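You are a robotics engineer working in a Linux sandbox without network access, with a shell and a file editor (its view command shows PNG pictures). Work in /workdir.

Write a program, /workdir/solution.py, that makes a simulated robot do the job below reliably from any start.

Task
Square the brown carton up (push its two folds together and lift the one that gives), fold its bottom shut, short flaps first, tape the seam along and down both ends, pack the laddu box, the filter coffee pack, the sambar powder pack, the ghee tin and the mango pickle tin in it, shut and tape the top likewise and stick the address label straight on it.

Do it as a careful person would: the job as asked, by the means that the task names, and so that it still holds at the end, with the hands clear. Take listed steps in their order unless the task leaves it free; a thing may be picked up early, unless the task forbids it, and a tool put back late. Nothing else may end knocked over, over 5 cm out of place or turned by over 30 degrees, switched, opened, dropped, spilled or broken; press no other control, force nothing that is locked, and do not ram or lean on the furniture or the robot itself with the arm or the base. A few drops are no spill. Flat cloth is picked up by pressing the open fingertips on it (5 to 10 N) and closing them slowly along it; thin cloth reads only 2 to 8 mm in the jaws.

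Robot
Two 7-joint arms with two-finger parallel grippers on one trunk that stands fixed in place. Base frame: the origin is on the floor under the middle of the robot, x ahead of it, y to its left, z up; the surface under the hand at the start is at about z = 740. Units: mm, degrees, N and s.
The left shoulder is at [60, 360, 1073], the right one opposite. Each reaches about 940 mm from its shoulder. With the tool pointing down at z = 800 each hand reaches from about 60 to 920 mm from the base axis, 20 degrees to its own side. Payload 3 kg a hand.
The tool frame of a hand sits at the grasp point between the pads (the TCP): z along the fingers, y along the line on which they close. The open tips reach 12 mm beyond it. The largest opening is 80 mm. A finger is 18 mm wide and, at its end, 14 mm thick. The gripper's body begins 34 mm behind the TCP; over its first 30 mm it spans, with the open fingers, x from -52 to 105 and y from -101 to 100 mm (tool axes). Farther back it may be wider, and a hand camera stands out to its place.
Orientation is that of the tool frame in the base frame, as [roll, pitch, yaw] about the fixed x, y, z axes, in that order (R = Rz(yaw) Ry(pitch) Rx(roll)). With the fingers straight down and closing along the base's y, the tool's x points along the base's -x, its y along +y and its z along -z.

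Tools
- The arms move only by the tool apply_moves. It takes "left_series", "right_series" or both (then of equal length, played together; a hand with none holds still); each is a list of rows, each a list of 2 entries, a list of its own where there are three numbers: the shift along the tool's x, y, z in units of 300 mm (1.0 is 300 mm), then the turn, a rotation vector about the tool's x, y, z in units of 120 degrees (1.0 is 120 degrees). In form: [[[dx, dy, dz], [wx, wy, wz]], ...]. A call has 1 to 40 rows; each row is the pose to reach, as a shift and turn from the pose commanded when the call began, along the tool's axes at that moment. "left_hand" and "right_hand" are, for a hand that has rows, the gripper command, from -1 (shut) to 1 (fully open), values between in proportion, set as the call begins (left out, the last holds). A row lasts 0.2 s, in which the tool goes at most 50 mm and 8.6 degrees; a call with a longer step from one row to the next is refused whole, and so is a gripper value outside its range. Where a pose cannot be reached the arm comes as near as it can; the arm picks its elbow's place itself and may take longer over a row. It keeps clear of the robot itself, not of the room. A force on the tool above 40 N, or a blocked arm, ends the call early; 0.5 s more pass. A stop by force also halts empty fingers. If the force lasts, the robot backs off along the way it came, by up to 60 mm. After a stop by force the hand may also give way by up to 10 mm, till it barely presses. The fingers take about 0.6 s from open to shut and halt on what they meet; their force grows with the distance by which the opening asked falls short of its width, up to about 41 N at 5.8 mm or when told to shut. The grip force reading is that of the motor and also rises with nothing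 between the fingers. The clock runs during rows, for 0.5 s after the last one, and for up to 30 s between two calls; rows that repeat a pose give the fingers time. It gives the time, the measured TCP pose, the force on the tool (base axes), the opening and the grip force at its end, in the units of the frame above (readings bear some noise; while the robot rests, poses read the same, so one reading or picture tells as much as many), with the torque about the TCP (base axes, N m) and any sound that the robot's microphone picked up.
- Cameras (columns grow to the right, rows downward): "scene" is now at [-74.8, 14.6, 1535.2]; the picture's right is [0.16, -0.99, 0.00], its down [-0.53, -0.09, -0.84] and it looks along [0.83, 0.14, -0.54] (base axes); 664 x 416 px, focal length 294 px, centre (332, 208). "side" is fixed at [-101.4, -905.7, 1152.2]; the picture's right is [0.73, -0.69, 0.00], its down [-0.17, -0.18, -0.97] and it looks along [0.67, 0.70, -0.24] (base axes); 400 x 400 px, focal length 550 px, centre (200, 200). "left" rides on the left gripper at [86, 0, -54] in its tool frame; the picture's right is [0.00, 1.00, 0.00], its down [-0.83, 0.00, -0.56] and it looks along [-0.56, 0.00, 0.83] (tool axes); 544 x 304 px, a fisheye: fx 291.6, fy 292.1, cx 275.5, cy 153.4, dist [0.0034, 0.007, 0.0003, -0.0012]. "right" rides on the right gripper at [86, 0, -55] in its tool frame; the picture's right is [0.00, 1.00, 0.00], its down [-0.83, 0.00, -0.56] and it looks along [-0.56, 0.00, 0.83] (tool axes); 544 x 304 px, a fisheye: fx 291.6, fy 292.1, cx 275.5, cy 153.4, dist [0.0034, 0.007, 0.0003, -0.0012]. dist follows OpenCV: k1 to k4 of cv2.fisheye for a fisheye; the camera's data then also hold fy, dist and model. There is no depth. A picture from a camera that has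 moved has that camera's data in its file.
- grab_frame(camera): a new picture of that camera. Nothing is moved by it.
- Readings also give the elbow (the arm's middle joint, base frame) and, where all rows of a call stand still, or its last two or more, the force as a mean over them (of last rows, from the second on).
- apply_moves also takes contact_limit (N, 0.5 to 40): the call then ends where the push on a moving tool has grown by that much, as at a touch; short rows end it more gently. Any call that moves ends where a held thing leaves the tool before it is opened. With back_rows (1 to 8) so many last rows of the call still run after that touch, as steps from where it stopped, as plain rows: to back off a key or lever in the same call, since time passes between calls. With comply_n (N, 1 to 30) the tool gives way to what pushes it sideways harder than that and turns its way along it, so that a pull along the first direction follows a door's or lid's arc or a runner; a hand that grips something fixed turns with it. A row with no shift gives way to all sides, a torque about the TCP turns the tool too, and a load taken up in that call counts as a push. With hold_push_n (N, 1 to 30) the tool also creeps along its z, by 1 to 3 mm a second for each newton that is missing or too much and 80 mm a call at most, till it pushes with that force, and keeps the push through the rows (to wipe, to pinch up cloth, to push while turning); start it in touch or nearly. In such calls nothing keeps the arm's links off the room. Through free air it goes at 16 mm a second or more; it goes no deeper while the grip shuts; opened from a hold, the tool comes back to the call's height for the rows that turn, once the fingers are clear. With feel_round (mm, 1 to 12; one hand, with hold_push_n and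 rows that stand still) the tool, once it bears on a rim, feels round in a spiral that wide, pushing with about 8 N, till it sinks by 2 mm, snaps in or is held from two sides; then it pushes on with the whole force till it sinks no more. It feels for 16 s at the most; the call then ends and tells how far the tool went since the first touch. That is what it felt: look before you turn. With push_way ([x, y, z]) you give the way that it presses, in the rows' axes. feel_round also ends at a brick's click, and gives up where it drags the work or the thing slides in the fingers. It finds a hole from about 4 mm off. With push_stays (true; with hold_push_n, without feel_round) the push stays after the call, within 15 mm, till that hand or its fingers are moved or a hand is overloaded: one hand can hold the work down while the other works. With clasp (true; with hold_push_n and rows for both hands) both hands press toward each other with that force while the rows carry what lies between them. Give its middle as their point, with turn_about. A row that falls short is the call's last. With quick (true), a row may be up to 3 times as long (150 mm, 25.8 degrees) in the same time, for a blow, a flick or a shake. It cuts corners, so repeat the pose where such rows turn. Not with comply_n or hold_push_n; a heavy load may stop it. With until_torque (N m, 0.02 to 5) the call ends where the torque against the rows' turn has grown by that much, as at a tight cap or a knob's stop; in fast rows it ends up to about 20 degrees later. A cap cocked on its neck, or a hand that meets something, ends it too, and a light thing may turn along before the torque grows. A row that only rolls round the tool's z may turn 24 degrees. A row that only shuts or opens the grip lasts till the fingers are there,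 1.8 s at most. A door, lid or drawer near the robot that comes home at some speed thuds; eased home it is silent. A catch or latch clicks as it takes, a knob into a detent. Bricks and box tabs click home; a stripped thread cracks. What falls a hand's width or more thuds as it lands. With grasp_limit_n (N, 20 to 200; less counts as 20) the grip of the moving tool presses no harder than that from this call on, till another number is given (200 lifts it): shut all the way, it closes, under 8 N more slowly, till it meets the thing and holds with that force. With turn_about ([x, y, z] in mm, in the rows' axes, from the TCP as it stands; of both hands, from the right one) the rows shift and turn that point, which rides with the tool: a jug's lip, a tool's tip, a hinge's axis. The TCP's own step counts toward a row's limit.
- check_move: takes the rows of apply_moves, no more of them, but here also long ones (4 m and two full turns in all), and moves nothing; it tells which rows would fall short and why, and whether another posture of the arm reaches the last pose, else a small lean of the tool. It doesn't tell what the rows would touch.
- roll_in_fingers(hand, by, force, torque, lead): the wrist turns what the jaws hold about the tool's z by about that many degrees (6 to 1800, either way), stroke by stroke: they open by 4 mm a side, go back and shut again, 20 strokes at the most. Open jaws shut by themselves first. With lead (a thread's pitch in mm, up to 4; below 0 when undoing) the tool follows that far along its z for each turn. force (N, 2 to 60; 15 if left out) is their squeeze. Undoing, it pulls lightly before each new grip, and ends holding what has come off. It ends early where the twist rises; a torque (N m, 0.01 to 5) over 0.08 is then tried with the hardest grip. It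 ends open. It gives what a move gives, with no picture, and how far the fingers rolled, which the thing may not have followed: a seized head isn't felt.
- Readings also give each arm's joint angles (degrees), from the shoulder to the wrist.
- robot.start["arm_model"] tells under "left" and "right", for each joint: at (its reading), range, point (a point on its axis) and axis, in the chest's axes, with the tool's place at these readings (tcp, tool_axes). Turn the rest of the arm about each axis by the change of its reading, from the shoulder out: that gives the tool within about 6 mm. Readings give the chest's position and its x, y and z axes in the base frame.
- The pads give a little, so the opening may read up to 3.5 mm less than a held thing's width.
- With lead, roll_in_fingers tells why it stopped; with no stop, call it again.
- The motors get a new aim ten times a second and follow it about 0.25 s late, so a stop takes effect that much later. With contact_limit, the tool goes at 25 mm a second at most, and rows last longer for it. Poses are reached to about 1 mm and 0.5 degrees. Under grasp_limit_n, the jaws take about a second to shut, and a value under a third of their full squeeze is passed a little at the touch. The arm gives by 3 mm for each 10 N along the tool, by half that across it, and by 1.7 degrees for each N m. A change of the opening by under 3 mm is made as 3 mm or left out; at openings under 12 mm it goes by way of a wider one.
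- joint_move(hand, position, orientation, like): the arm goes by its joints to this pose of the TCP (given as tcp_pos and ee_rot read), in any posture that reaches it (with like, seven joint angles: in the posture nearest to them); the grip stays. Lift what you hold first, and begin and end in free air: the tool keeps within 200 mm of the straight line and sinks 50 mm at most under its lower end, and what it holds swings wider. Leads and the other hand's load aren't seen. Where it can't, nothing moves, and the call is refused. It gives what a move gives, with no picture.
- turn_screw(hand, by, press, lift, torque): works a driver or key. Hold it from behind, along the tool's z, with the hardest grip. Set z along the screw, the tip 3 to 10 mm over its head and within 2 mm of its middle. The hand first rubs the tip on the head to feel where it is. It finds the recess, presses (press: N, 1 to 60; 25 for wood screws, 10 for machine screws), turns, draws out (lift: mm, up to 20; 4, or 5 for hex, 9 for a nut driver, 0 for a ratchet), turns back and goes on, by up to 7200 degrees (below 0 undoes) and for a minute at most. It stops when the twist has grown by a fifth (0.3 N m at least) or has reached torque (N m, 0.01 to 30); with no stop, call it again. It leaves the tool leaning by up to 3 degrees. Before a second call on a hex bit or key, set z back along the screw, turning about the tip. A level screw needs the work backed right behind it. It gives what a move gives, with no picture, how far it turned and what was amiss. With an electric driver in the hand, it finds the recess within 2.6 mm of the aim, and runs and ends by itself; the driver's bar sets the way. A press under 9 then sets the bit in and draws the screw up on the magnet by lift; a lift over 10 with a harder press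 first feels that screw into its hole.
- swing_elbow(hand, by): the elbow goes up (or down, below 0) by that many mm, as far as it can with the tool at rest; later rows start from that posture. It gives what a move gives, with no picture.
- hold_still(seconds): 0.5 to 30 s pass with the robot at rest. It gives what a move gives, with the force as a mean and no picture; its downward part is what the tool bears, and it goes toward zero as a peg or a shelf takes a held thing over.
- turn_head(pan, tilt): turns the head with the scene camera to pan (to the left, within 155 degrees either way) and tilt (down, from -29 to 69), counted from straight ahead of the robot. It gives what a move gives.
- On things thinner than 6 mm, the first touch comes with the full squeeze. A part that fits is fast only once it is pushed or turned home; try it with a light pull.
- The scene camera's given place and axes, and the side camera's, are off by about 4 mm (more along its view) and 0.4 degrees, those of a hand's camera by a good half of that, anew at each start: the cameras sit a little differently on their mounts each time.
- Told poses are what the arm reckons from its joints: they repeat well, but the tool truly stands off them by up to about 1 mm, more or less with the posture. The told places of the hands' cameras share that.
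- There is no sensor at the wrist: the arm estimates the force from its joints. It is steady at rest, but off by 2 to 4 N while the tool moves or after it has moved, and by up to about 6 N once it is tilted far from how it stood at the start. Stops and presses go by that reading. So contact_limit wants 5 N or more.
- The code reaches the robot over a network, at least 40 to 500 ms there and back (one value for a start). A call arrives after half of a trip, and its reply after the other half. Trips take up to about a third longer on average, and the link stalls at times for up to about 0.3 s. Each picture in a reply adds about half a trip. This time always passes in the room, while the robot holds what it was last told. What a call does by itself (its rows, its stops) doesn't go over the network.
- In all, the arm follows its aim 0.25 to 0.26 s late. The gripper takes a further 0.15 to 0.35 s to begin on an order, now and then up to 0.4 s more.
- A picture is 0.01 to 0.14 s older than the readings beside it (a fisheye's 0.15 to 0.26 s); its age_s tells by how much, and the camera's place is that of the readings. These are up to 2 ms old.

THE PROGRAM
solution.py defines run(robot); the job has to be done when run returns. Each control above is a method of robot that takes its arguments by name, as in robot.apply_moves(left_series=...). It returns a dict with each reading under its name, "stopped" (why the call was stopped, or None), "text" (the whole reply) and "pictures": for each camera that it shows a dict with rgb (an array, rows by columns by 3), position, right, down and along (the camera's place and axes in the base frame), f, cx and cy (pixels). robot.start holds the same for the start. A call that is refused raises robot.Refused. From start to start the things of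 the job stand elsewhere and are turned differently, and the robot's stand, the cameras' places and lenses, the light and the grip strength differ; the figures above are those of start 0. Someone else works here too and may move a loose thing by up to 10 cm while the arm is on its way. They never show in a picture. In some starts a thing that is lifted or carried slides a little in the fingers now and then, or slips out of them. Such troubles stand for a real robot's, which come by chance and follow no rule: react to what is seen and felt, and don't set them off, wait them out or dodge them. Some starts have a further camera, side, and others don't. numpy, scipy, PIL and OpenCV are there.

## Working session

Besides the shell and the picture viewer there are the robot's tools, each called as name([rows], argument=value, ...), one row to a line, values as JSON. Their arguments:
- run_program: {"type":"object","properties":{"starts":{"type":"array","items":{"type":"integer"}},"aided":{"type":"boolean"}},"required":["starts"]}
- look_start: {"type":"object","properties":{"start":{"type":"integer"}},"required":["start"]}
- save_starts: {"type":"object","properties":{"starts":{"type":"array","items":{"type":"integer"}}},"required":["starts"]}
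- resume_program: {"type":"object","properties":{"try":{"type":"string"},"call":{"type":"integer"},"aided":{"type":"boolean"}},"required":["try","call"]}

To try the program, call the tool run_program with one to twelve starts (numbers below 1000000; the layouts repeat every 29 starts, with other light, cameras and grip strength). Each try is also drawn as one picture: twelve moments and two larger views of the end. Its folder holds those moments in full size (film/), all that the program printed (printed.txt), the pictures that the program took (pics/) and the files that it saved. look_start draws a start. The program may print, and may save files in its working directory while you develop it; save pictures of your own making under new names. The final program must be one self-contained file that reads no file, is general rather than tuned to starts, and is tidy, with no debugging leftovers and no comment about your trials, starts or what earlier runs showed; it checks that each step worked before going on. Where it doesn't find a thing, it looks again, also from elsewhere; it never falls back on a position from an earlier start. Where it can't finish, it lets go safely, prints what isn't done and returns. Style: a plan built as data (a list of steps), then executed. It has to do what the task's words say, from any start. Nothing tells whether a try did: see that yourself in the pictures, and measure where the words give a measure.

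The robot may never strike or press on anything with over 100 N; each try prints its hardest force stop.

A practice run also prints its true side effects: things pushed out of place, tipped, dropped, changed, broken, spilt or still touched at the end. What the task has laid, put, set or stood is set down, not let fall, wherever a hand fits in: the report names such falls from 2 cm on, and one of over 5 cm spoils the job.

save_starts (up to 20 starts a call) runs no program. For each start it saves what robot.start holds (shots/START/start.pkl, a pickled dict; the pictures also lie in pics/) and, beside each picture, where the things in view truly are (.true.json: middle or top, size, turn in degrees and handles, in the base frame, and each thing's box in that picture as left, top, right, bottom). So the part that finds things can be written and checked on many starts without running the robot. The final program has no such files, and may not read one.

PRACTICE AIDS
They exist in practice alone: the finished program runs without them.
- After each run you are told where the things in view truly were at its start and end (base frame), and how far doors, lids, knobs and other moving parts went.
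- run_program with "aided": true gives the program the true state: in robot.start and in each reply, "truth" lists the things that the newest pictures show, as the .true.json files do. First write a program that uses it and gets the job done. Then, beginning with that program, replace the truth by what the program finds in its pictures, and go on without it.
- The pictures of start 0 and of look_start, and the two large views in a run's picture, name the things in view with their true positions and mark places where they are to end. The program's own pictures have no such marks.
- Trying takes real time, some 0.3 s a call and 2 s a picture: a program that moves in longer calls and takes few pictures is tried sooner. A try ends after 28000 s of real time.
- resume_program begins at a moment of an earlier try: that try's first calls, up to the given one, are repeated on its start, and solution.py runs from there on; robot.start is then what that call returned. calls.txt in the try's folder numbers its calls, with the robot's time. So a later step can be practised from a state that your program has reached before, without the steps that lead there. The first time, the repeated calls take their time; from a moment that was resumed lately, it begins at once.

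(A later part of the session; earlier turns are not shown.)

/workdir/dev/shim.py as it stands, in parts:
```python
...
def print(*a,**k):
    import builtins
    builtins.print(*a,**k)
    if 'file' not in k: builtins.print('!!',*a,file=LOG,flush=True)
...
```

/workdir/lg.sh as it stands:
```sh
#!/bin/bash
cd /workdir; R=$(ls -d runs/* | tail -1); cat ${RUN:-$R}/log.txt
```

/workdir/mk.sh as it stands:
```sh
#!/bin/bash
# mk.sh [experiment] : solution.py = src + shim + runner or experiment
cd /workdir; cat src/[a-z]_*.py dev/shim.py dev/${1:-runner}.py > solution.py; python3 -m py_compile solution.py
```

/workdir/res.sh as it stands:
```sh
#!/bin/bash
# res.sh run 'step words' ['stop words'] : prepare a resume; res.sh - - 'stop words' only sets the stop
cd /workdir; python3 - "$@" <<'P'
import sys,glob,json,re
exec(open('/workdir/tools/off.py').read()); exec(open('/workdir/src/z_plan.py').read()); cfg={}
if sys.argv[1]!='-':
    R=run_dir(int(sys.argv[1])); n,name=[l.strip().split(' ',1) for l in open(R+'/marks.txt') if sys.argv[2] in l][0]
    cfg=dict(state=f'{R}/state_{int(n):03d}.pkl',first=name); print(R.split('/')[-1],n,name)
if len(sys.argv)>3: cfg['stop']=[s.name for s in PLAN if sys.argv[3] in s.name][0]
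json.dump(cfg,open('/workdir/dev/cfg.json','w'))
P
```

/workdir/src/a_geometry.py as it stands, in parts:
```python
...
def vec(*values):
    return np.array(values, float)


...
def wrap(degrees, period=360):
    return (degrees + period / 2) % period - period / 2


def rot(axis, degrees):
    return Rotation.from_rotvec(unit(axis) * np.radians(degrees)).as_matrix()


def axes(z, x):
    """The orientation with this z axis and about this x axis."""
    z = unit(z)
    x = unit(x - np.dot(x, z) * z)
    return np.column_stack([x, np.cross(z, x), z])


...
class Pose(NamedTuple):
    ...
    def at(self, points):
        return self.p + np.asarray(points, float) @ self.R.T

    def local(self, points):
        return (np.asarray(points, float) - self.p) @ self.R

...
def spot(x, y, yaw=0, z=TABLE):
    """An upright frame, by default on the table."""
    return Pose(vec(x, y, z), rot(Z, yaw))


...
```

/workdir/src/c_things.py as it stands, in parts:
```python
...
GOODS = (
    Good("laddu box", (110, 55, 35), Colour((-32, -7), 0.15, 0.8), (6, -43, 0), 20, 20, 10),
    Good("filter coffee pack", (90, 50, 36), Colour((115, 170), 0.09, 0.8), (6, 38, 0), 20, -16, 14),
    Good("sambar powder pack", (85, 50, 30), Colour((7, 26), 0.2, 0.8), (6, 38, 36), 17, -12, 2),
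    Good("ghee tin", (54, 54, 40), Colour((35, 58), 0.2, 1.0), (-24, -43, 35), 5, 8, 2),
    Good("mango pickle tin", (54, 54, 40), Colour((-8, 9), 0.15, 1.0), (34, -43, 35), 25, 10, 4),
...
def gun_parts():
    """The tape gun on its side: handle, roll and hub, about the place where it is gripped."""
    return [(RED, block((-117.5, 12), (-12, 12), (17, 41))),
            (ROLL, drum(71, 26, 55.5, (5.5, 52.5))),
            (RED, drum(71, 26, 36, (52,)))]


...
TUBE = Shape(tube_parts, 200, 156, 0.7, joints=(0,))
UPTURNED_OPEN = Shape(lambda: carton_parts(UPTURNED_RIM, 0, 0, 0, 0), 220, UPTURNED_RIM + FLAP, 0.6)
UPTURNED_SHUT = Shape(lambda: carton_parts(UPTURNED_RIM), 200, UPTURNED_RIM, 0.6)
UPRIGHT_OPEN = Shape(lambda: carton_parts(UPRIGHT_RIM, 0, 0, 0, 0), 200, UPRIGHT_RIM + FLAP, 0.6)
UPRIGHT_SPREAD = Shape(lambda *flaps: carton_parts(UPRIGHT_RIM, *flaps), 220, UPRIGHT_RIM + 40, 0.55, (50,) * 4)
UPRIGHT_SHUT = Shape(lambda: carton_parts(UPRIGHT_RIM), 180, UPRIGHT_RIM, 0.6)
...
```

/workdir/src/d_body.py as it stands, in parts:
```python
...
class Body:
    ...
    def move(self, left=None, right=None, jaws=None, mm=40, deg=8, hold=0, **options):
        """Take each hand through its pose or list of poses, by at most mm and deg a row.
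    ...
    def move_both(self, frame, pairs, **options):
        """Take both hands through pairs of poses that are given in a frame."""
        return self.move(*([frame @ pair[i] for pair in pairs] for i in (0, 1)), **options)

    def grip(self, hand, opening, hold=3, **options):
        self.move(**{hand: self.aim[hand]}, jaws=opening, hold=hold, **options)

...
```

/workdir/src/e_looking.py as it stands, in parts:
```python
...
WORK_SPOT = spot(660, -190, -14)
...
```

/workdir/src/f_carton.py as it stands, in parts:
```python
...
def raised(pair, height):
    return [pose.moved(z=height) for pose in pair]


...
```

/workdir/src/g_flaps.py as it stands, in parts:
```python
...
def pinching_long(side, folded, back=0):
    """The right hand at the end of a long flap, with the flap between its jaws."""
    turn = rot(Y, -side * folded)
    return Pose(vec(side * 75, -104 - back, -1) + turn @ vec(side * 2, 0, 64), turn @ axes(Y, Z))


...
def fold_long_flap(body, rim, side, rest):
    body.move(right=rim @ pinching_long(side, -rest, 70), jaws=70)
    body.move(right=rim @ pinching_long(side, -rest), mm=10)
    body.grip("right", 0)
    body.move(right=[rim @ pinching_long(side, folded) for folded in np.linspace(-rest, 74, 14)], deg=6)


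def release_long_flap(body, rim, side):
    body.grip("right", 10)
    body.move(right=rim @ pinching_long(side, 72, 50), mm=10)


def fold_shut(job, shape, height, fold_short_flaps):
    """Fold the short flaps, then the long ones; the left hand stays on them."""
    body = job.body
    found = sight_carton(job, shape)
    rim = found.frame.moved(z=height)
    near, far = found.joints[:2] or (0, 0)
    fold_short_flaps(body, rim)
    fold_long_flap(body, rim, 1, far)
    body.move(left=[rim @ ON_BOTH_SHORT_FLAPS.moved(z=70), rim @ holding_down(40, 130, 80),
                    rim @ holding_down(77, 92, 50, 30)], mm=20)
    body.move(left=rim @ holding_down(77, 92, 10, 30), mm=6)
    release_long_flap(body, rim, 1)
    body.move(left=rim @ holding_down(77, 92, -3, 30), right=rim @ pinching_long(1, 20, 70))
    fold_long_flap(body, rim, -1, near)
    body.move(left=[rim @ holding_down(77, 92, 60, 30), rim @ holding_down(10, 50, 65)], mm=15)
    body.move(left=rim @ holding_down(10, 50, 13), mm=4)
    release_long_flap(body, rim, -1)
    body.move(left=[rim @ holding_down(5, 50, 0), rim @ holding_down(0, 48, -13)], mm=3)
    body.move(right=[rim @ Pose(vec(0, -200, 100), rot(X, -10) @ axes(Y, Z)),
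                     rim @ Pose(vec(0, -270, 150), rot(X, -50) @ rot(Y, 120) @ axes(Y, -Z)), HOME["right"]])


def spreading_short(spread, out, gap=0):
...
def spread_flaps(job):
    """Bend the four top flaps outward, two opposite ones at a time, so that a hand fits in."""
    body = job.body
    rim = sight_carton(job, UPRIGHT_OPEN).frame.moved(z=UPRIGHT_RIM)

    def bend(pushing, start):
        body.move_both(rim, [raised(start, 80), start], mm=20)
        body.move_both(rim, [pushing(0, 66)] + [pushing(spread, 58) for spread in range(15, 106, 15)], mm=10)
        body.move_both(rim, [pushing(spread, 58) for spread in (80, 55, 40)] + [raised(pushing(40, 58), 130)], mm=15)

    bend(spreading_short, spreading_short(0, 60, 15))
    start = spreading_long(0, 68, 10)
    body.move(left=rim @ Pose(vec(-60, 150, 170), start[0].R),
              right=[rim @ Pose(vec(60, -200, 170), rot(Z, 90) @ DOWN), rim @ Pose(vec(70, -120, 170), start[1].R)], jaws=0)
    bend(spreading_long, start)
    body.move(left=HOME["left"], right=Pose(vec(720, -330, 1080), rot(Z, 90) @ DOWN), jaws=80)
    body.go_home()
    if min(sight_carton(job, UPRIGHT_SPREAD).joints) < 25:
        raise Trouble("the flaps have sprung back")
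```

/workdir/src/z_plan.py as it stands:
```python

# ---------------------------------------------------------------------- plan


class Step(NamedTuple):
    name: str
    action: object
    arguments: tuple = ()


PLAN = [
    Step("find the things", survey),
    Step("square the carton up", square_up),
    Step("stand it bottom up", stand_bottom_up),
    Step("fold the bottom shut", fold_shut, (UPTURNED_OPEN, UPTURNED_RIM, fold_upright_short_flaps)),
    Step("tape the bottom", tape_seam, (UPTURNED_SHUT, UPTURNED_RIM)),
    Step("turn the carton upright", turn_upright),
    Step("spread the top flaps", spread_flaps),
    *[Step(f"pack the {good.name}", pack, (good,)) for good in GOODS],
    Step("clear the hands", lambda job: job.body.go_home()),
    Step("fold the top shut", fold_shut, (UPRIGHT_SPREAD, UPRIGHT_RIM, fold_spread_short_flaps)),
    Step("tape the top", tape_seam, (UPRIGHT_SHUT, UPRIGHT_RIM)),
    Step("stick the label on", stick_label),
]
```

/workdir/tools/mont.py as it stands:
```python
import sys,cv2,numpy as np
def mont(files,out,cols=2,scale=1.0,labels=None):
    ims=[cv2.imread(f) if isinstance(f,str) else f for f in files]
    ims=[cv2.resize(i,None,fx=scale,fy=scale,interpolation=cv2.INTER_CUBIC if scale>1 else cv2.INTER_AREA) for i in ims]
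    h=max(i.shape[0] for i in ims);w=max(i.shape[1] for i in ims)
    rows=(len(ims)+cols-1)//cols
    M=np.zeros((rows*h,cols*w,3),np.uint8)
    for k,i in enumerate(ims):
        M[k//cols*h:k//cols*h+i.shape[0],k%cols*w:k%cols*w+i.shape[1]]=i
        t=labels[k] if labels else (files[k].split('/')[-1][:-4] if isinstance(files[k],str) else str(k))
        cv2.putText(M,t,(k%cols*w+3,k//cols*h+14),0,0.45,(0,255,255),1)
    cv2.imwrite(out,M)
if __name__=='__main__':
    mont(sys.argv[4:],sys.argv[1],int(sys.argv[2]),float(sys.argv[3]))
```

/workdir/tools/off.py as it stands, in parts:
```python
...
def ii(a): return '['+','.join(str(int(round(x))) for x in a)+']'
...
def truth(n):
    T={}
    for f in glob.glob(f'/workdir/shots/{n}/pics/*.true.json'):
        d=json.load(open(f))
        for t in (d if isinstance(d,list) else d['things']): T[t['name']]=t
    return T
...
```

View /workdir/v/a.png

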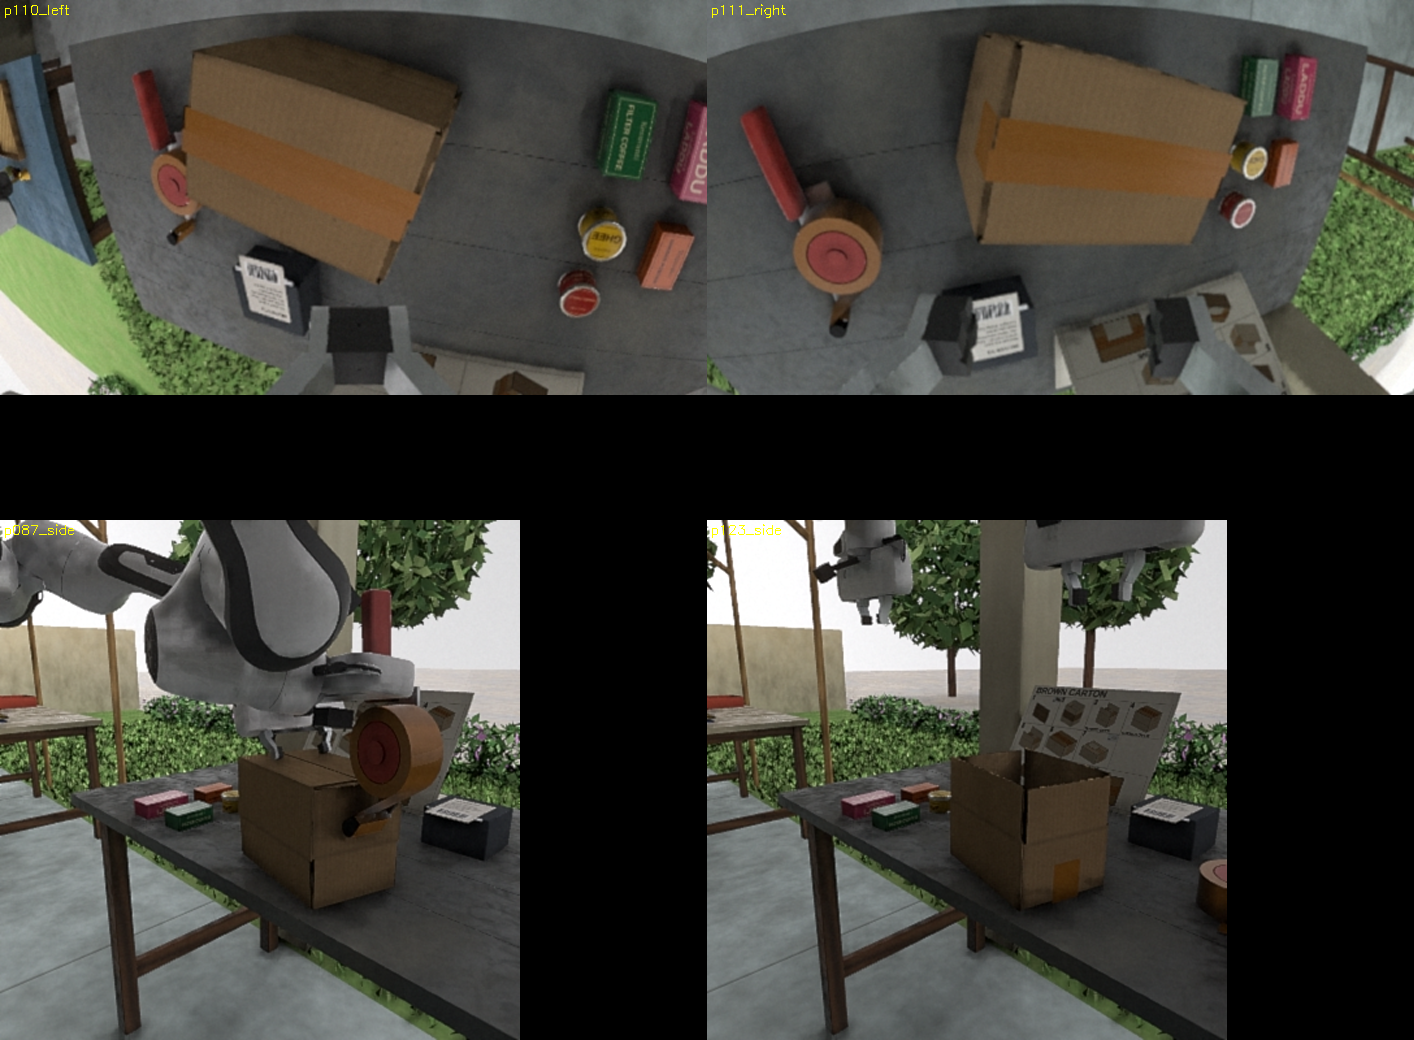

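```bash
cd /workdir && sed -i "/snap(('side',))/d" src/h_tape.py && sed -i 's/UPTURNED_RIM + FLAP, 0.6)/UPTURNED_RIM + FLAP, 0.45)/; s/UPRIGHT_RIM + FLAP, 0.6)/UPRIGHT_RIM + FLAP, 0.45)/; s/UPRIGHT_RIM + 40, 0.55/UPRIGHT_RIM + 40, 0.45/' src/c_things.py && ./mk.sh; ./res.sh 56 'spread'; tail -4 runs/056_start19/calls.txt
```

```text
056_start19 121 spread the top flaps
120 297.4 s joint_move
121 299.3 s joint_move
122 299.4 s grab_frame
123 299.6 s grab_frame
```

resume_program(try="056_start19", call=121, aided=true)

```text
start 19: the program ran to its end; ended at 306 s after 6 calls; force stops 1, the hardest at 44 N; side effects: parcel left top is still touched; parcel right top is still touched; picture: runs/057_start19/film.png
truly, at the start (base frame, mm): brown carton middle [715.0, -65.0, 742.0], turned -90.0 degrees; laddu box middle [630.0, 240.0, 757.0], turned 2.0 degrees; brown carton inside top [670.0, -65.0, 818.0], turned -90.0 degrees; filter coffee pack middle [630.0, 130.0, 758.0], turned 2.0 degrees; sambar powder pack middle [775.0, 240.0, 755.0], turned 2.0 degrees; ghee tin middle [755.0, 135.0, 760.0], turned -90.0 degrees; mango pickle tin middle [850.0, 135.0, 760.0], turned -90.0 degrees; address label middle [920.0, -310.0, 815.0], turned -90.0 degrees; brown carton back bottom flap middle [626.0, -215.0, 751.0], turned to 0.0 degrees (shut 90.0, open 0.0); brown carton right bottom flap middle [630.0, -250.0, 744.0], turned to -0.0 degrees (shut 90.0, open 0.0); brown carton back wall middle [715.0, -215.0, 751.0], turned to 178.0 degrees (shut 90.0, open 0.0); brown carton right wall middle [715.0, -251.0, 744.0], turned to 2.0 degrees (shut 90.0, open 0.0); brown carton back top flap middle [804.0, -215.0, 751.0], turned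 to 0.0 degrees (shut 90.0, open 0.0); brown carton front bottom flap middle [626.0, -65.0, 742.0], turned to 0.0 degrees (shut 90.0, open 0.0); brown carton left bottom flap middle [630.0, -30.0, 748.0], turned to 0.0 degrees (shut 90.0, open 0.0); red tape gun middle [744.0, -496.0, 769.0], turned 10.0 degrees
truly, at the end (base frame, mm): brown carton middle [738.0, -208.0, 792.0], turned -105.0 degrees; laddu box middle [630.0, 240.0, 757.0], turned 2.0 degrees; brown carton inside top [663.0, -188.0, 748.0], turned -105.0 degrees; filter coffee pack middle [630.0, 130.0, 758.0], turned 2.0 degrees; sambar powder pack middle [775.0, 240.0, 755.0], turned 2.0 degrees; ghee tin middle [755.0, 135.0, 760.0], turned -90.0 degrees; mango pickle tin middle [850.0, 135.0, 760.0], turned -90.0 degrees; address label middle [920.0, -310.0, 815.0], turned -90.0 degrees; brown carton left top flap middle [690.0, -83.0, 877.0], turned to 2.7 degrees (shut 90.0, open 0.0); brown carton right top flap middle [635.0, -297.0, 877.0], turned to 1.9 degrees (shut 90.0, open 0.0); brown carton left wall middle [691.0, -82.0, 792.0], turned to 88.6 degrees (shut 90.0, open 0.0); brown carton right wall middle [635.0, -298.0, 792.0], turned to 88.6 degrees (shut 90.0, open 0.0); brown carton front top flap middle [737.0, -207.0, 881.0], turned to 0.7 degrees (shut 90.0, open 0.0); brown carton back top flap middle [589.0, -172.0, 881.0], turned to 1.2 degrees (shut 90.0, open 0.0); brown carton left bottom flap middle [682.0, -119.0, 746.0], turned to 89.9 degrees (shut 90.0, open 0.0); brown carton right bottom flap middle [644.0, -261.0, 746.0], turned to 89.9 degrees (shut 90.0, open 0.0)
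truly, parts that move: brown carton back bottom flap turns from 90 (shut) to 0 (open) degrees: 0 at the start, 0 to 90.3 on the way, 90.2 at the end; brown carton right bottom flap turns from 90 (shut) to 0 (open) degrees: -0 at the start, -0 to 90 on the way, 89.9 at the end; brown carton back wall turns from 90 (shut) to 0 (open) degrees: 178 at the start, 91.4 to 178 on the way, 91.4 at the end; brown carton right wall turns from 90 (shut) to 0 (open) degrees: 2 at the start, 2 to 88.6 on the way, 88.6 at the end; brown carton back top flap turns from 90 (shut) to 0 (open) degrees: 0 at the start, 0 to 1.2 on the way, 1.2 at the end; brown carton front bottom flap turns from 90 (shut) to 0 (open) degrees: 0 at the start, 0 to 90.3 on the way, 90.3 at the end; brown carton left bottom flap turns from 90 (shut) to 0 (open) degrees: 0 at the start, 0 to 90 on the way, 89.9 at the end; brown carton left wall turns from 90 (shut) to 0 (open) degrees: 88.6 at the start, 88.6 to 88.6 on the way, 88.6 at the end
```

```bash
cd /workdir && ./lg.sh | cut -c1-170 | head -150
```

```text
=== spread the top flaps @121 t=299 real=192
#122 L[622,-60,1108] R[622,-318,1107] | C[735,-208,792]-15  
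   see UPRIGHT_OPEN [660,-190] -15.1  m0.70 s1.00 err[ 0.1 -2.4] -0.1
#125 L[697,-65,921] e[2,-3,29]/2 F[1,2,6] q[24,46,10,74,10,55,10] R[629,-317,921] e[4,2,30]/2 F[-3,0,6] q[0,14,2,126,26,37,-4] | C[738,-208,792]-15 ltf=3 stopped in row 1
FAIL Trouble('the arm stopped: stopped in row 12 (right hand): the force on the tool passed its limit at 44 N (the readings are from after the stop); the commanded pose i
```

```bash
cd /workdir && python3 - <<'E'
def sub(f,a,b,c=1):
    s=open(f).read(); assert a in s,(f,a); open(f,'w').write(s.replace(a,b,c))
sub('src/g_flaps.py',"def bend(pushing, start):\n        body.move_both(rim, [raised(start, 80), start], mm=20)","def bend(pushing, start, opening):\n        body.move_both(rim, [raised(start, 80)], jaws=opening, hold=2)\n        body.move_both(rim, [start], mm=10)")
sub('src/g_flaps.py',"spreading_short(0, 60, 15))","spreading_short(0, 60, 15), 80)")
sub('src/g_flaps.py',"bend(spreading_long, start)","bend(spreading_long, start, 0)")
E
./mk.sh
```

```text
(no output)
```

resume_program(try="056_start19", call=121, aided=true)

```text
start 19: the program ran to its end; ended at 531 s after 108 calls; force stops 1, the hardest at 40 N; side effects: parcel left top is still touched; parcel right top is still touched; picture: runs/058_start19/film.png
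truly, at the start (base frame, mm): brown carton middle [715.0, -65.0, 742.0], turned -90.0 degrees; laddu box middle [630.0, 240.0, 757.0], turned 2.0 degrees; brown carton inside top [670.0, -65.0, 818.0], turned -90.0 degrees; filter coffee pack middle [630.0, 130.0, 758.0], turned 2.0 degrees; sambar powder pack middle [775.0, 240.0, 755.0], turned 2.0 degrees; ghee tin middle [755.0, 135.0, 760.0], turned -90.0 degrees; mango pickle tin middle [850.0, 135.0, 760.0], turned -90.0 degrees; address label middle [920.0, -310.0, 815.0], turned -90.0 degrees; brown carton back bottom flap middle [626.0, -215.0, 751.0], turned to 0.0 degrees (shut 90.0, open 0.0); brown carton right bottom flap middle [630.0, -250.0, 744.0], turned to -0.0 degrees (shut 90.0, open 0.0); brown carton back wall middle [715.0, -215.0, 751.0], turned to 178.0 degrees (shut 90.0, open 0.0); brown carton right wall middle [715.0, -251.0, 744.0], turned to 2.0 degrees (shut 90.0, open 0.0); brown carton back top flap middle [804.0, -215.0, 751.0], turned to 0.0 degrees (shut 90.0, open 0.0); brown carton front bottom flap middle [626.0, -65.0, 742.0], turned to 0.0 degrees (shut 90.0, open 0.0); brown carton left bottom flap middle [630.0, -30.0, 748.0], turned to 0.0 degrees (shut 90.0, open 0.0); red tape gun middle [744.0, -496.0, 769.0], turned 10.0 degrees
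truly, at the end (base frame, mm): brown carton middle [735.0, -207.0, 792.0], turned -105.0 degrees; laddu box middle [656.0, -233.0, 765.0], turned -14.0 degrees; filter coffee pack middle [678.0, -151.0, 765.0], turned -14.0 degrees; sambar powder pack middle [676.0, -155.0, 798.0], turned -14.0 degrees; ghee tin middle [628.0, -224.0, 802.0], turned -91.0 degrees; mango pickle tin middle [681.0, -239.0, 802.0], turned -94.0 degrees; address label middle [920.0, -310.0, 815.0], turned -90.0 degrees; brown carton back top flap middle [557.0, -163.0, 867.0], turned to -50.3 degrees (shut 90.0, open 0.0); brown carton back wall middle [585.0, -171.0, 792.0], turned to 91.4 degrees (shut 90.0, open 0.0); brown carton right top flap middle [640.0, -260.0, 841.0], turned to 86.8 degrees (shut 90.0, open 0.0); brown carton left top flap middle [679.0, -118.0, 841.0], turned to 86.9 degrees (shut 90.0, open 0.0); brown carton back bottom flap middle [622.0, -181.0, 742.0], turned to 90.1 degrees (shut 90.0, open 0.0); brown carton right wall middle [631.0, -297.0, 792.0], turned to 88.6 degrees (shut 90.0, open 0.0); brown carton left wall middle [688.0, -81.0, 792.0], turned to 88.6 degrees (shut 90.0, open 0.0); brown carton right bottom flap middle [640.0, -260.0, 745.0], turned to 89.8 degrees (shut 90.0, open 0.0); brown carton front bottom flap middle [698.0, -197.0, 742.0], turned to 90.1 degrees (shut 90.0, open 0.0)
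truly, parts that move: brown carton back bottom flap turns from 90 (shut) to 0 (open) degrees: 0 at the start, 0 to 90.2 on the way, 90.1 at the end; brown carton right bottom flap turns from 90 (shut) to 0 (open) degrees: -0 at the start, -0 to 90 on the way, 89.8 at the end; brown carton back wall turns from 90 (shut) to 0 (open) degrees: 178 at the start, 91.4 to 178 on the way, 91.4 at the end; brown carton right wall turns from 90 (shut) to 0 (open) degrees: 2 at the start, 2 to 88.6 on the way, 88.6 at the end; brown carton back top flap turns from 90 (shut) to 0 (open) degrees: 0 at the start, -100.5 to 1.4 on the way, -50.3 at the end; brown carton front bottom flap turns from 90 (shut) to 0 (open) degrees: 0 at the start, 0 to 90.2 on the way, 90.1 at the end; brown carton left bottom flap turns from 90 (shut) to 0 (open) degrees: 0 at the start, 0 to 89.9 on the way, 89.8 at the end; brown carton right top flap turns from 90 (shut) to 0 (open) degrees: 0 at the start, -104.5 to 101.6 on the way, 86.8 at the end
```

```bash
cd /workdir && ./lg.sh | cut -c1-170 | head -150
```

```text
=== spread the top flaps @121 t=299 real=1
#122 L[622,-60,1108] R[623,-319,1108] | C[735,-208,792]-15  
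   see UPRIGHT_OPEN [660,-190] -15.0  m0.67 s1.00 err[ 0.1 -2. ] 0.0
#125 L[694,-61,971] w80.0 R[626,-318,971] w80.0 | C[735,-208,792]-15  
#126 L[695,-61,892] R[626,-318,892] | C[735,-208,792]-15  
#127 L[717,20,827] F[1,0,4] R[605,-400,826] F[-2,2,4] | C[734,-209,792]-16 ltf=-104 rtf=-104 
#128 L[708,-9,1013] R[613,-371,1013] | C[734,-208,792]-16 ltf=-52 rtf=-52 
#129 L[641,-30,1013] w0.0 R[697,-324,1013] w0.0 | C[734,-208,792]-16 ltf=-52 rtf=-52 
#130 L[607,-175,996] w0.0 R[714,-206,995] w0.0 | C[734,-208,792]-16 ltf=-52 rtf=-52 
#131 L[607,-174,920] e[0,0,4]/1 F[-2,0,7] R[715,-206,919] e[1,0,3]/1 F[-1,1,8] | C[734,-208,792]-16 ltf=-52 rtf=-52 
#132 L[530,-153,850] e[2,0,4]/0 F[2,1,6] R[793,-226,848] F[-6,-1,5] | C[734,-207,792]-15 btf=-100 ftf=-102 
#133 L[561,-162,1033] R[759,-219,1032] | C[734,-207,792]-15 btf=-50 ftf=-51 ltf=-52 rtf=-52 
#134 L[600,130,1150] w80.0 R[720,-331,1080] w80.0 | C[734,-207,792]-15 btf=-50 ftf=-51 ltf=-52 rtf=-52 
#135 Jl [20,5,3,101,0,74,23] 
#136 Jr [6,-4,-4,111,0,72,2] 
#137 L[622,-60,1074] R[622,-318,1072] | C[734,-207,792]-15 btf=-50 ftf=-51 ltf=-52 rtf=-52 
   see UPRIGHT_SPREAD [659,-189] -14.2 [51,56,53,51] m0.83 s0.98 err[ 0.3 -2.1] 0.8
=== pack the laddu box @139 t=340 real=36
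#140 L[630,170,1051] | C[734,-207,792]-15 btf=-50 ftf=-51 ltf=-52 rtf=-52 
#141 L[635,238,991] w80.0 | C[734,-207,792]-15 btf=-50 ftf=-51 ltf=-52 rtf=-52 
#142 L[635,238,892] | C[734,-207,792]-15 btf=-50 ftf=-51 ltf=-52 rtf=-52 
   see laddu box [628,241] 2.2  m0.91 s1.00 err[-1.6  0.8] 0.2
#144 L[628,240,798] w77.0 | C[734,-207,792]-15 btf=-50 ftf=-51 ltf=-52 rtf=-52 
#145 L[628,240,772] | C[734,-207,792]-15 btf=-50 ftf=-51 ltf=-52 rtf=-52 
#146 L[628,240,772] w54.0 | C[734,-207,792]-15 btf=-50 ftf=-51 ltf=-52 rtf=-52 
#147 L[628,240,990] | C[734,-207,792]-15 btf=-50 ftf=-51 ltf=-52 rtf=-52 
#148 R[621,-249,1084] | C[734,-207,792]-15 btf=-50 ftf=-51 ltf=-52 rtf=-52 
   see UPRIGHT_SPREAD [659,-189] -14.4 [51,59,60,53] m0.87 s0.97 err[-0.4 -1.8] 0.6
#150 R[600,-420,1149] | C[734,-207,792]-15 btf=-50 ftf=-51 ltf=-52 rtf=-52 
#151 L[657,-220,849] | C[734,-207,792]-15 btf=-50 ftf=-51 rtf=-52 
#152 L[657,-220,799] | C[734,-207,792]-15 ftf=-51 rtf=-52 
#153 L[657,-220,799] w62.9 | C[734,-207,792]-15 ftf=-51 rtf=-52 
#154 L[657,-220,990] | C[734,-207,792]-15 btf=-50 ftf=-51 ltf=-52 rtf=-52 
=== pack the filter coffee pack @155 t=375 real=72
#156 L[628,128,990] w80.0 | C[734,-207,792]-15 btf=-50 ftf=-51 ltf=-52 rtf=-52 
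#157 L[628,127,894] | C[734,-207,792]-15 btf=-50 ltf=-52 rtf=-52 
   see filter coffee pack [628,130] 2.1  m0.89 s1.00 err[-1.8  0.2] 0.1
#159 L[628,130,799] w72.0 | C[734,-207,792]-15 btf=-50 ltf=-52 rtf=-52 
#160 L[628,130,774] | C[734,-207,792]-15 btf=-50 ltf=-52 rtf=-52 
#161 L[628,130,774] w48.9 | C[734,-207,792]-15 btf=-50 ltf=-52 rtf=-52 
#162 L[628,130,990] | C[734,-207,792]-15 btf=-50 ftf=-51 ltf=-52 rtf=-52 
#163 R[621,-250,1085] | C[734,-207,792]-15 btf=-50 ftf=-51 ltf=-52 rtf=-52 
   see UPRIGHT_SPREAD [659,-189] -14.6 [50,59,58,54] m0.80 s0.97 err[-0.5 -2. ] 0.4
#165 R[600,-419,1150] | C[734,-207,792]-15 btf=-50 ftf=-51 ltf=-52 rtf=-52 
#166 L[672,-163,852] | C[734,-207,792]-15 btf=-50 ftf=-51 ltf=-52 
#167 L[672,-163,802] | C[734,-207,792]-15 ftf=-51 ltf=-52 
#168 L[672,-163,802] w57.9 | C[734,-207,792]-15 ftf=-51 ltf=-52 
#169 L[671,-163,990] | C[734,-207,792]-15 btf=-50 ftf=-51 ltf=-52 rtf=-52 
=== pack the sambar powder pack @170 t=404 real=104
#171 L[779,237,990] w80.0 | C[734,-207,792]-15 btf=-50 ftf=-51 ltf=-52 rtf=-52 
#172 L[778,237,887] | C[734,-207,792]-15 btf=-50 ftf=-51 ltf=-52 rtf=-52 
   see sambar powder pack [772,241] 2.3  m0.88 s1.00 err[-2.6  0.8] 0.3
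#174 L[772,241,792] w72.2 | C[734,-207,792]-15 btf=-50 ftf=-51 ltf=-52 rtf=-52 
#175 L[772,241,767] | C[734,-207,792]-15 btf=-50 ftf=-51 ltf=-52 rtf=-52 
#176 L[772,241,767] w48.9 | C[734,-207,792]-15 btf=-50 ftf=-51 ltf=-52 rtf=-52 
#177 L[773,241,990] | C[734,-207,792]-15 btf=-50 ftf=-51 ltf=-52 rtf=-52 
#178 R[621,-248,1084] | C[734,-207,792]-15 btf=-50 ftf=-51 ltf=-52 rtf=-52 
   see UPRIGHT_SPREAD [658,-190] -14.6 [52,65,58,58] m0.76 s0.97 err[-0.8 -3.3] 0.4
#180 R[600,-420,1150] | C[734,-207,792]-15 btf=-50 ftf=-51 ltf=-52 rtf=-52 
#181 L[672,-161,869] | C[734,-207,792]-15 btf=-50 ftf=-51 ltf=-52 
#182 L[671,-160,818] | C[734,-207,792]-15 btf=-50 ftf=-51 ltf=-52 
#183 L[672,-160,818] w57.9 | C[734,-207,792]-15 btf=-50 ftf=-51 ltf=-52 
#184 L[672,-160,990] | C[734,-207,792]-15 btf=-50 ftf=-51 ltf=-52 rtf=-52 
=== pack the ghee tin @185 t=435 real=137
#186 L[759,132,990] w80.0 | C[734,-207,792]-15 btf=-50 ftf=-51 ltf=-52 rtf=-52 
#187 L[758,132,897] F[0,2,4] | C[734,-207,792]-15 btf=-50 ftf=-51 ltf=-52 rtf=-52 
   see ghee tin [753,135] 41.4  m0.90 s1.00 err[-0.4 -1.7] -48.6
#189 L[753,136,802] w75.9 | C[734,-207,792]-15 ftf=-51 ltf=-52 rtf=-52 
#190 L[753,136,777] | C[734,-207,792]-15 ftf=-51 ltf=-52 rtf=-52 
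#191 L[753,136,777] w53.3 | C[734,-207,792]-15 ftf=-51 ltf=-52 rtf=-52 
#192 L[752,136,990] | C[734,-207,792]-15 btf=-50 ftf=-51 ltf=-52 rtf=-52 
#193 R[620,-251,1084] | C[734,-207,792]-15 btf=-50 ftf=-51 ltf=-52 rtf=-52 
   see UPRIGHT_SPREAD [659,-189] -14.6 [51,60,57,54] m0.75 s0.97 err[-0.2 -2.3] 0.4
#195 R[600,-420,1150] | C[734,-207,792]-15 btf=-50 ftf=-51 ltf=-52 rtf=-52 
#196 L[626,-219,877] | C[734,-207,792]-15 btf=-50 ftf=-51 rtf=-52 
#197 L[626,-219,826] | C[734,-207,792]-15 btf=-50 rtf=-52 
#198 L[626,-219,826] w62.4 | C[734,-207,792]-15 btf=-50 rtf=-52 
#199 L[626,-219,990] | C[734,-207,792]-15 btf=-50 ftf=-51 ltf=-52 rtf=-52 
=== pack the mango pickle tin @200 t=464 real=167
#201 L[855,132,990] w80.0 | C[734,-207,792]-15 btf=-50 ftf=-51 ltf=-52 rtf=-52 
#202 L[854,132,897] | C[734,-207,792]-15 btf=-50 ftf=-51 ltf=-52 rtf=-52 
   see mango pickle tin [851,136] 78.9  m0.82 s1.00 err[-0.7  1.1] -11.1
#204 L[851,135,802] w76.0 | C[734,-207,792]-15 ftf=-51 ltf=-52 rtf=-52 
#205 L[851,136,777] | C[734,-207,792]-15 ftf=-51 ltf=-52 rtf=-52 
#206 L[851,136,777] w53.2 | C[734,-207,792]-15 ftf=-51 ltf=-52 rtf=-52 
#207 L[851,136,990] | C[734,-207,792]-15 btf=-50 ftf=-51 ltf=-52 rtf=-52 
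#208 R[620,-250,1085] | C[734,-207,792]-15 btf=-50 ftf=-51 ltf=-52 rtf=-52 
   see UPRIGHT_SPREAD [659,-190] -14.4 [51,62,56,55] m0.75 s0.97 err[ 0.4 -3.1] 0.6
#210 R[600,-419,1149] | C[734,-207,792]-15 btf=-50 ftf=-51 ltf=-52 rtf=-52 
#211 L[683,-233,879] | C[734,-207,792]-15 btf=-50 ftf=-51 rtf=-52 
#212 L[683,-234,829] | C[734,-207,792]-15 ftf=-51 rtf=-52 
#213 L[683,-234,829] w62.3 | C[734,-207,792]-15 ftf=-51 rtf=-52 
#214 L[683,-233,990] | C[734,-207,792]-15 btf=-50 ftf=-51 ltf=-52 rtf=-52 
=== clear the hands @215 t=496 real=200
#216 Jl [23,4,0,101,0,74,23] 
#217 Jr [4,-4,-2,112,0,72,2] 
=== fold the top shut @217 t=502 real=203
#218 L[621,-61,1072] R[621,-319,1073] | C[734,-207,792]-15 btf=-50 ftf=-51 ltf=-52 rtf=-52 
   see UPRIGHT_SPREAD [660,-190] -14.0 [52,54,52,51] m0.73 s0.97 err[ 0.8 -3.3] 1.0
#221 L[719,45,838] w80.0 R[601,-425,838] w80.0 | C[734,-207,792]-15 ltf=-52 rtf=-52 
#222 L[644,-82,836] R[675,-297,835] F[-4,0,2] | C[735,-207,792]-15 btf=-50 ftf=-51 ltf=85 rtf=87 
#223 L[643,-81,820] F[1,-2,4] R[676,-298,821] e[0,3,3]/0 F[-5,5,8] | C[735,-207,792]-15 btf=-50 ltf=102 rtf=102 
#224 L[631,-128,908] R[674,-304,830] | C[735,-207,792]-15 btf=-50 ftf=-51 ltf=50 rtf=93 
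#225 L[619,-180,855] | C[735,-207,792]-15 btf=-50 ftf=-51 rtf=93 
#226 R[653,-391,918] | C[735,-207,792]-15 btf=-50 ltf=88 rtf=88 
#227 R[738,-390,880] e[-3,1,2]/7 F[-5,3,-1] w69.9 q[-22,56,1,83,80,95,89] | C[735,-207,792]-15 btf=-50 ltf=87 rtf=87 stopped in row 19 (right hand): the force on the tool
FAIL Trouble('the arm stopped: stopped in row 19 (right hand): the force on the tool passed its limit at 40 N (the readings are from after the stop); the commanded pose i
```

```bash
cd /workdir && R=runs/058_start19; python3 tools/mont.py v/a.png 2 1.3 $R/p219_left.png $R/p220_right.png $R/p228_scene.png $R/p229_side.png
```

```text
(no output)
```

View /workdir/v/a.png

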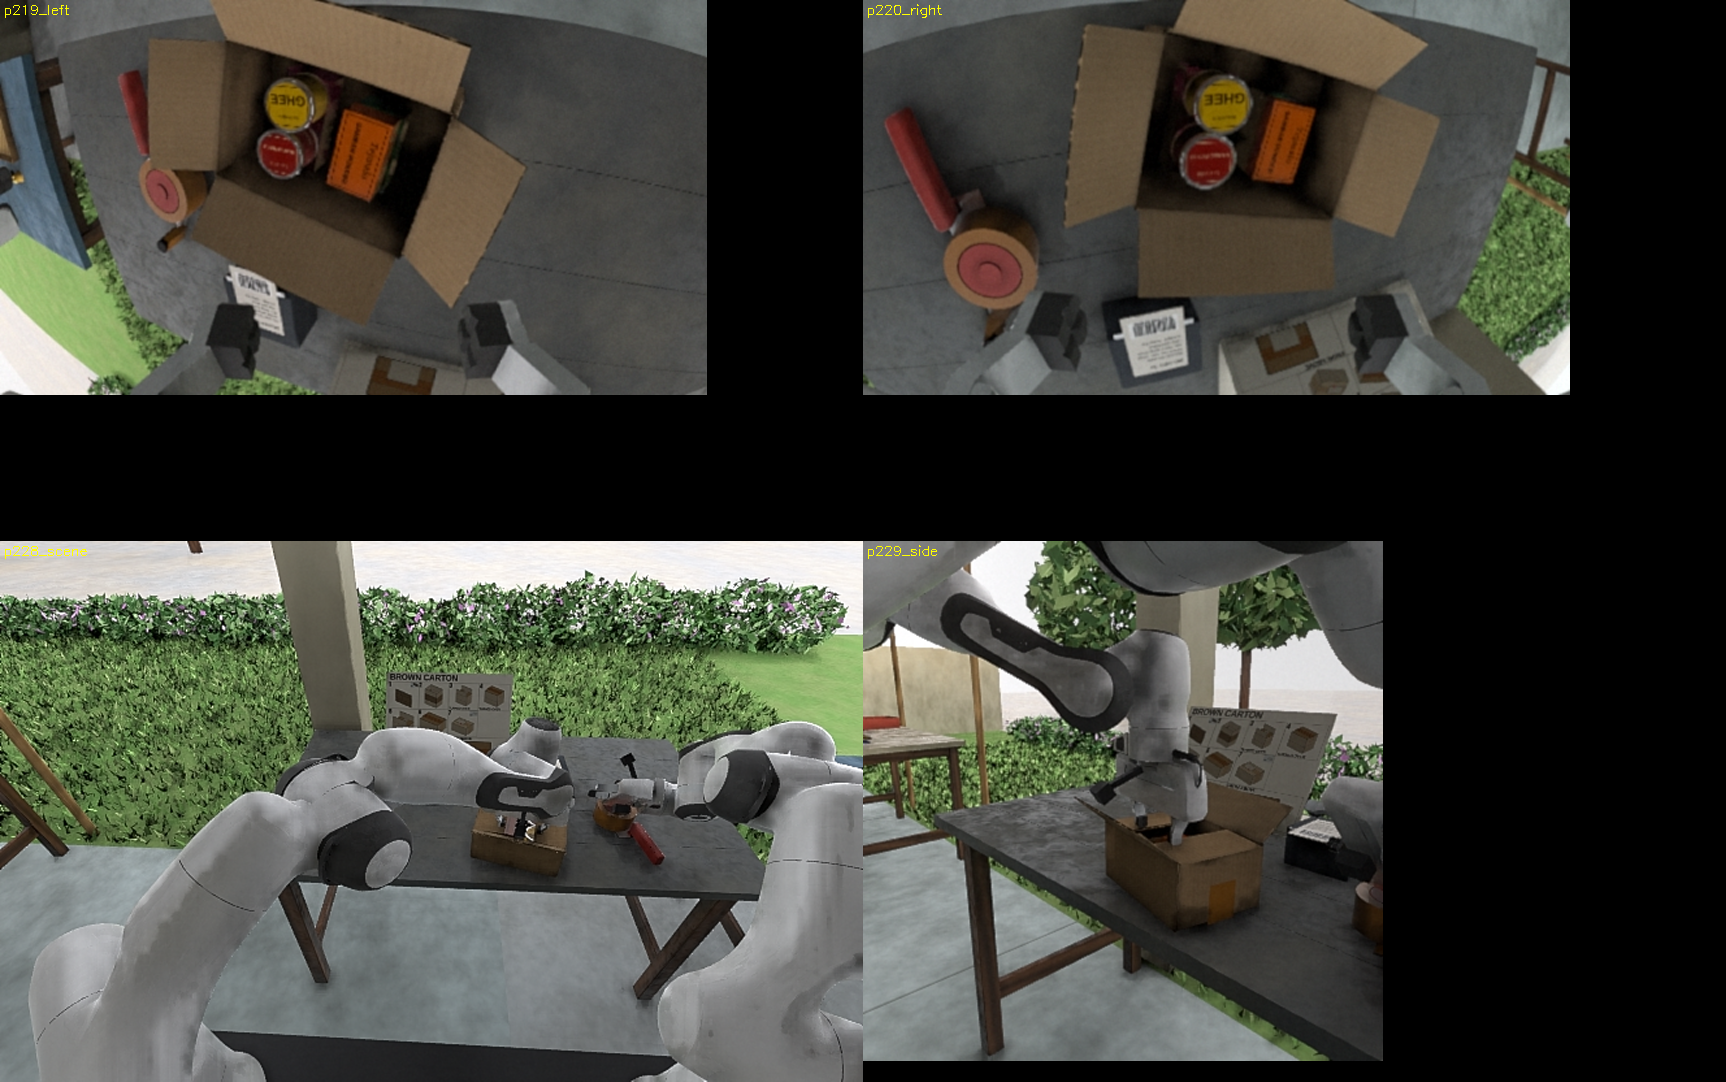

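```bash
cd /workdir && cat > v/t3.py <<'E'
exec(open('/workdir/tools/off.py').read())
for n in sorted(int(d.split('/')[-1]) for d in glob.glob('shots/*') if d.split('/')[-1].isdigit()):
    T=truth(n); g=T.get('red tape gun'); s=f'{n:2d}'
    if g:
        F=spot(*g['centre'][:2],g['yaw'])@spot(-36.5,-18.5,0,0); P=WORK_SPOT.local(F.at(gun_parts()[0][1])); r=WORK_SPOT.local(F.at(vec(71,26,0)))
        s+=f" handle x{P[:,0].min():.0f}..{P[:,0].max():.0f} l{P[:,1].max():.0f} roll {ii(r[:2])} edge {r[1]+56:.0f}"
    L=T.get('address label')
    if L: s+=f" label {ii(WORK_SPOT.local(np.array(L['centre']))[:2])} y{wrap(L['yaw']+90):.0f}"
    s+=' '+' '.join(k.name[0]+ii(WORK_SPOT.local(np.array(T[k.name]['centre']))[:2]) for k in GOODS if k.name in T)
    c=T.get('brown carton'); s+=f" flat {ii((spot(*c['centre'][:2],c['yaw']+90)@spot(0,-75,0,0)).p[:2])}{wrap(c['yaw']+90):.0f}" if c else ''
    print(s)
E
python3 v/t3.py
```

```text
 0 label [254,23] y-17 l[-138,402] f[-98,310] s[99,442] g[0,335] m[148,333] flat [674,-156]-13
 1 label [250,-37] y4 l[-142,457] f[-78,303] s[48,482] g[14,348] m[114,404] flat [709,-179]13
 2 label [256,-30] y-28 l[-132,468] f[-75,302] s[70,461] g[8,350] m[99,360] flat [687,-160]7
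 3 label [247,-12] y2 l[-124,477] f[-97,357] s[21,482] g[61,312] m[107,423] flat [694,-176]-33
 4 label [323,-44] y-28 l[-56,399] f[-20,255] s[61,444] g[82,268] m[141,347] flat [674,-203]2
 5 label [247,60] y-17 l[-130,391] f[-81,286] s[112,409] g[16,334] m[161,302] flat [670,-169]-6
 6 label [316,-33] y-14 l[-158,436] f[-107,304] s[-23,492] g[33,370] m[132,376] flat [680,-130]-15
 7 label [244,3] y-4 l[-131,444] f[-86,285] s[43,484] g[-2,369] m[94,370] flat [671,-149]-15
 8 label [306,-55] y20 l[-145,425] f[-115,283] s[59,442] g[30,319] m[113,339] flat [684,-170]-18
 9 label [264,-53] y8 l[-100,390] f[-117,276] s[43,459] g[-19,303] m[100,355] flat [706,-162]-30
10 label [265,-12] y-16 l[-143,374] f[-69,287] s[-18,447] g[22,327] m[94,342] flat [692,-172]-21
11 label [293,-65] y14 l[-132,414] f[-86,304] s[94,410] g[34,293] m[110,311] flat [698,-156]-10
12 label [247,-36] y-5 l[-148,446] f[-130,323] s[1,457] g[33,288] m[109,364] flat [711,-188]-14
13 label [310,-192] y-13 l[-63,207] f[-77,86] s[61,292] g[76,141] m[181,211] flat [682,-332]25
14 label [301,-24] y-2 l[-138,463] f[-101,307] s[49,419] g[21,314] m[99,311] flat [677,-154]16
15 label [281,-54] y0 l[-133,410] f[-107,303] s[8,445] g[14,338] m[106,361] flat [715,-140]0
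16 label [281,-54] y0 l[-133,410] f[-107,303] s[8,445] g[14,338] m[106,361] flat [715,-140]0
17 label [281,-54] y0 l[-133,410] f[-107,303] s[8,445] g[14,338] m[106,361] flat [715,-140]0
18 label [281,-54] y0 l[-133,410] f[-107,303] s[8,445] g[14,338] m[106,361] flat [715,-140]0
19 handle x17..146 l-292 roll [184,-256] edge -200 label [281,-54] y0 l[-133,410] f[-107,303] s[8,445] g[14,338] m[106,361] flat [715,-140]0
20 label [281,-54] y0 l[-133,410] f[-107,303] s[8,445] g[14,338] m[106,361] flat [715,-140]0
21 label [281,-54] y0 l[-133,410] f[-107,303] s[8,445] g[14,338] m[106,361] flat [715,-140]0
22 label [281,-54] y0 l[-133,410] f[-107,303] s[8,445] g[14,338] m[106,361] flat [715,-140]0
23 label [281,-54] y0 l[-133,410] f[-107,303] s[8,445] g[14,338] m[106,361] flat [715,-140]0
24 label [281,-54] y0 l[-133,410] f[-107,303] s[8,445] g[14,338] m[106,361] flat [715,-140]0
25 label [281,-54] y0 l[-133,410] f[-107,303] s[8,445] g[14,338] m[106,361] flat [715,-140]0
26 label [281,-54] y0 l[-133,410] f[-107,303] s[8,445] g[14,338] m[106,361] flat [715,-140]0
27 label [281,-54] y0 l[-133,410] f[-107,303] s[8,445] g[14,338] m[106,361] flat [715,-140]0
28 label [281,-54] y0 l[-133,410] f[-107,303] s[8,445] g[14,338] m[106,361] flat [715,-140]0
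```

```bash
cd /workdir && python3 - <<'E'
def sub(f,a,b,c=1):
    s=open(f).read(); assert a in s,(f,a); open(f,'w').write(s.replace(a,b,c))
f='src/g_flaps.py'
sub(f,'''    """The right hand at the end of a long flap, with the flap between its jaws."""
    turn = rot(Y, -side * folded)
    return Pose(vec(side * 75, -104 - back, -1) + turn @ vec(side * 2, 0, 64), turn @ axes(Y, Z))
''','''    """The right hand at the end of a long flap, with the flap between its jaws; it stays level at a spread flap."""
    out = np.interp(folded, (-55, -10, 20), (40, 58, 64))
    return Pose(vec(side * 75, -104 - back, -1) + rot(Y, -side * folded) @ vec(side * 2, 0, out),
                rot(Y, -side * max(folded, -10)) @ axes(Y, Z))
''')
sub(f,'''    body.move(right=rim @ pinching_long(side, -rest, 70), jaws=70)
    body.move(right=rim @ pinching_long(side, -rest), mm=10)
    body.grip("right", 0)
    body.move(right=[rim @ pinching_long(side, folded) for folded in np.linspace(-rest, 74, 14)], deg=6)
''','''    upright = -min(rest, 10)
    body.move(right=rim @ pinching_long(side, -rest, 50), jaws=70)
    body.move(right=[rim @ pinching_long(side, folded) for folded in np.linspace(-rest, upright, 3)], mm=10)
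    body.grip("right", 0)
    body.move(right=[rim @ pinching_long(side, folded) for folded in np.linspace(upright, 74, 14)], deg=7)
''')
sub(f,"rim @ pinching_long(side, 72, 50), mm=10","rim @ pinching_long(side, 72, 30), mm=10")
sub(f,"right=rim @ pinching_long(1, 20, 70))","right=rim @ pinching_long(1, 20, 35))")
sub(f,"[rim @ Pose(vec(0, -200, 100), rot(X, -10) @ axes(Y, Z)),","[rim @ Pose(vec(0, -170, 100), rot(X, -10) @ axes(Y, Z)),")
E
./mk.sh; ./res.sh 58 'fold the top'
```

```text
058_start19 217 fold the top shut
```

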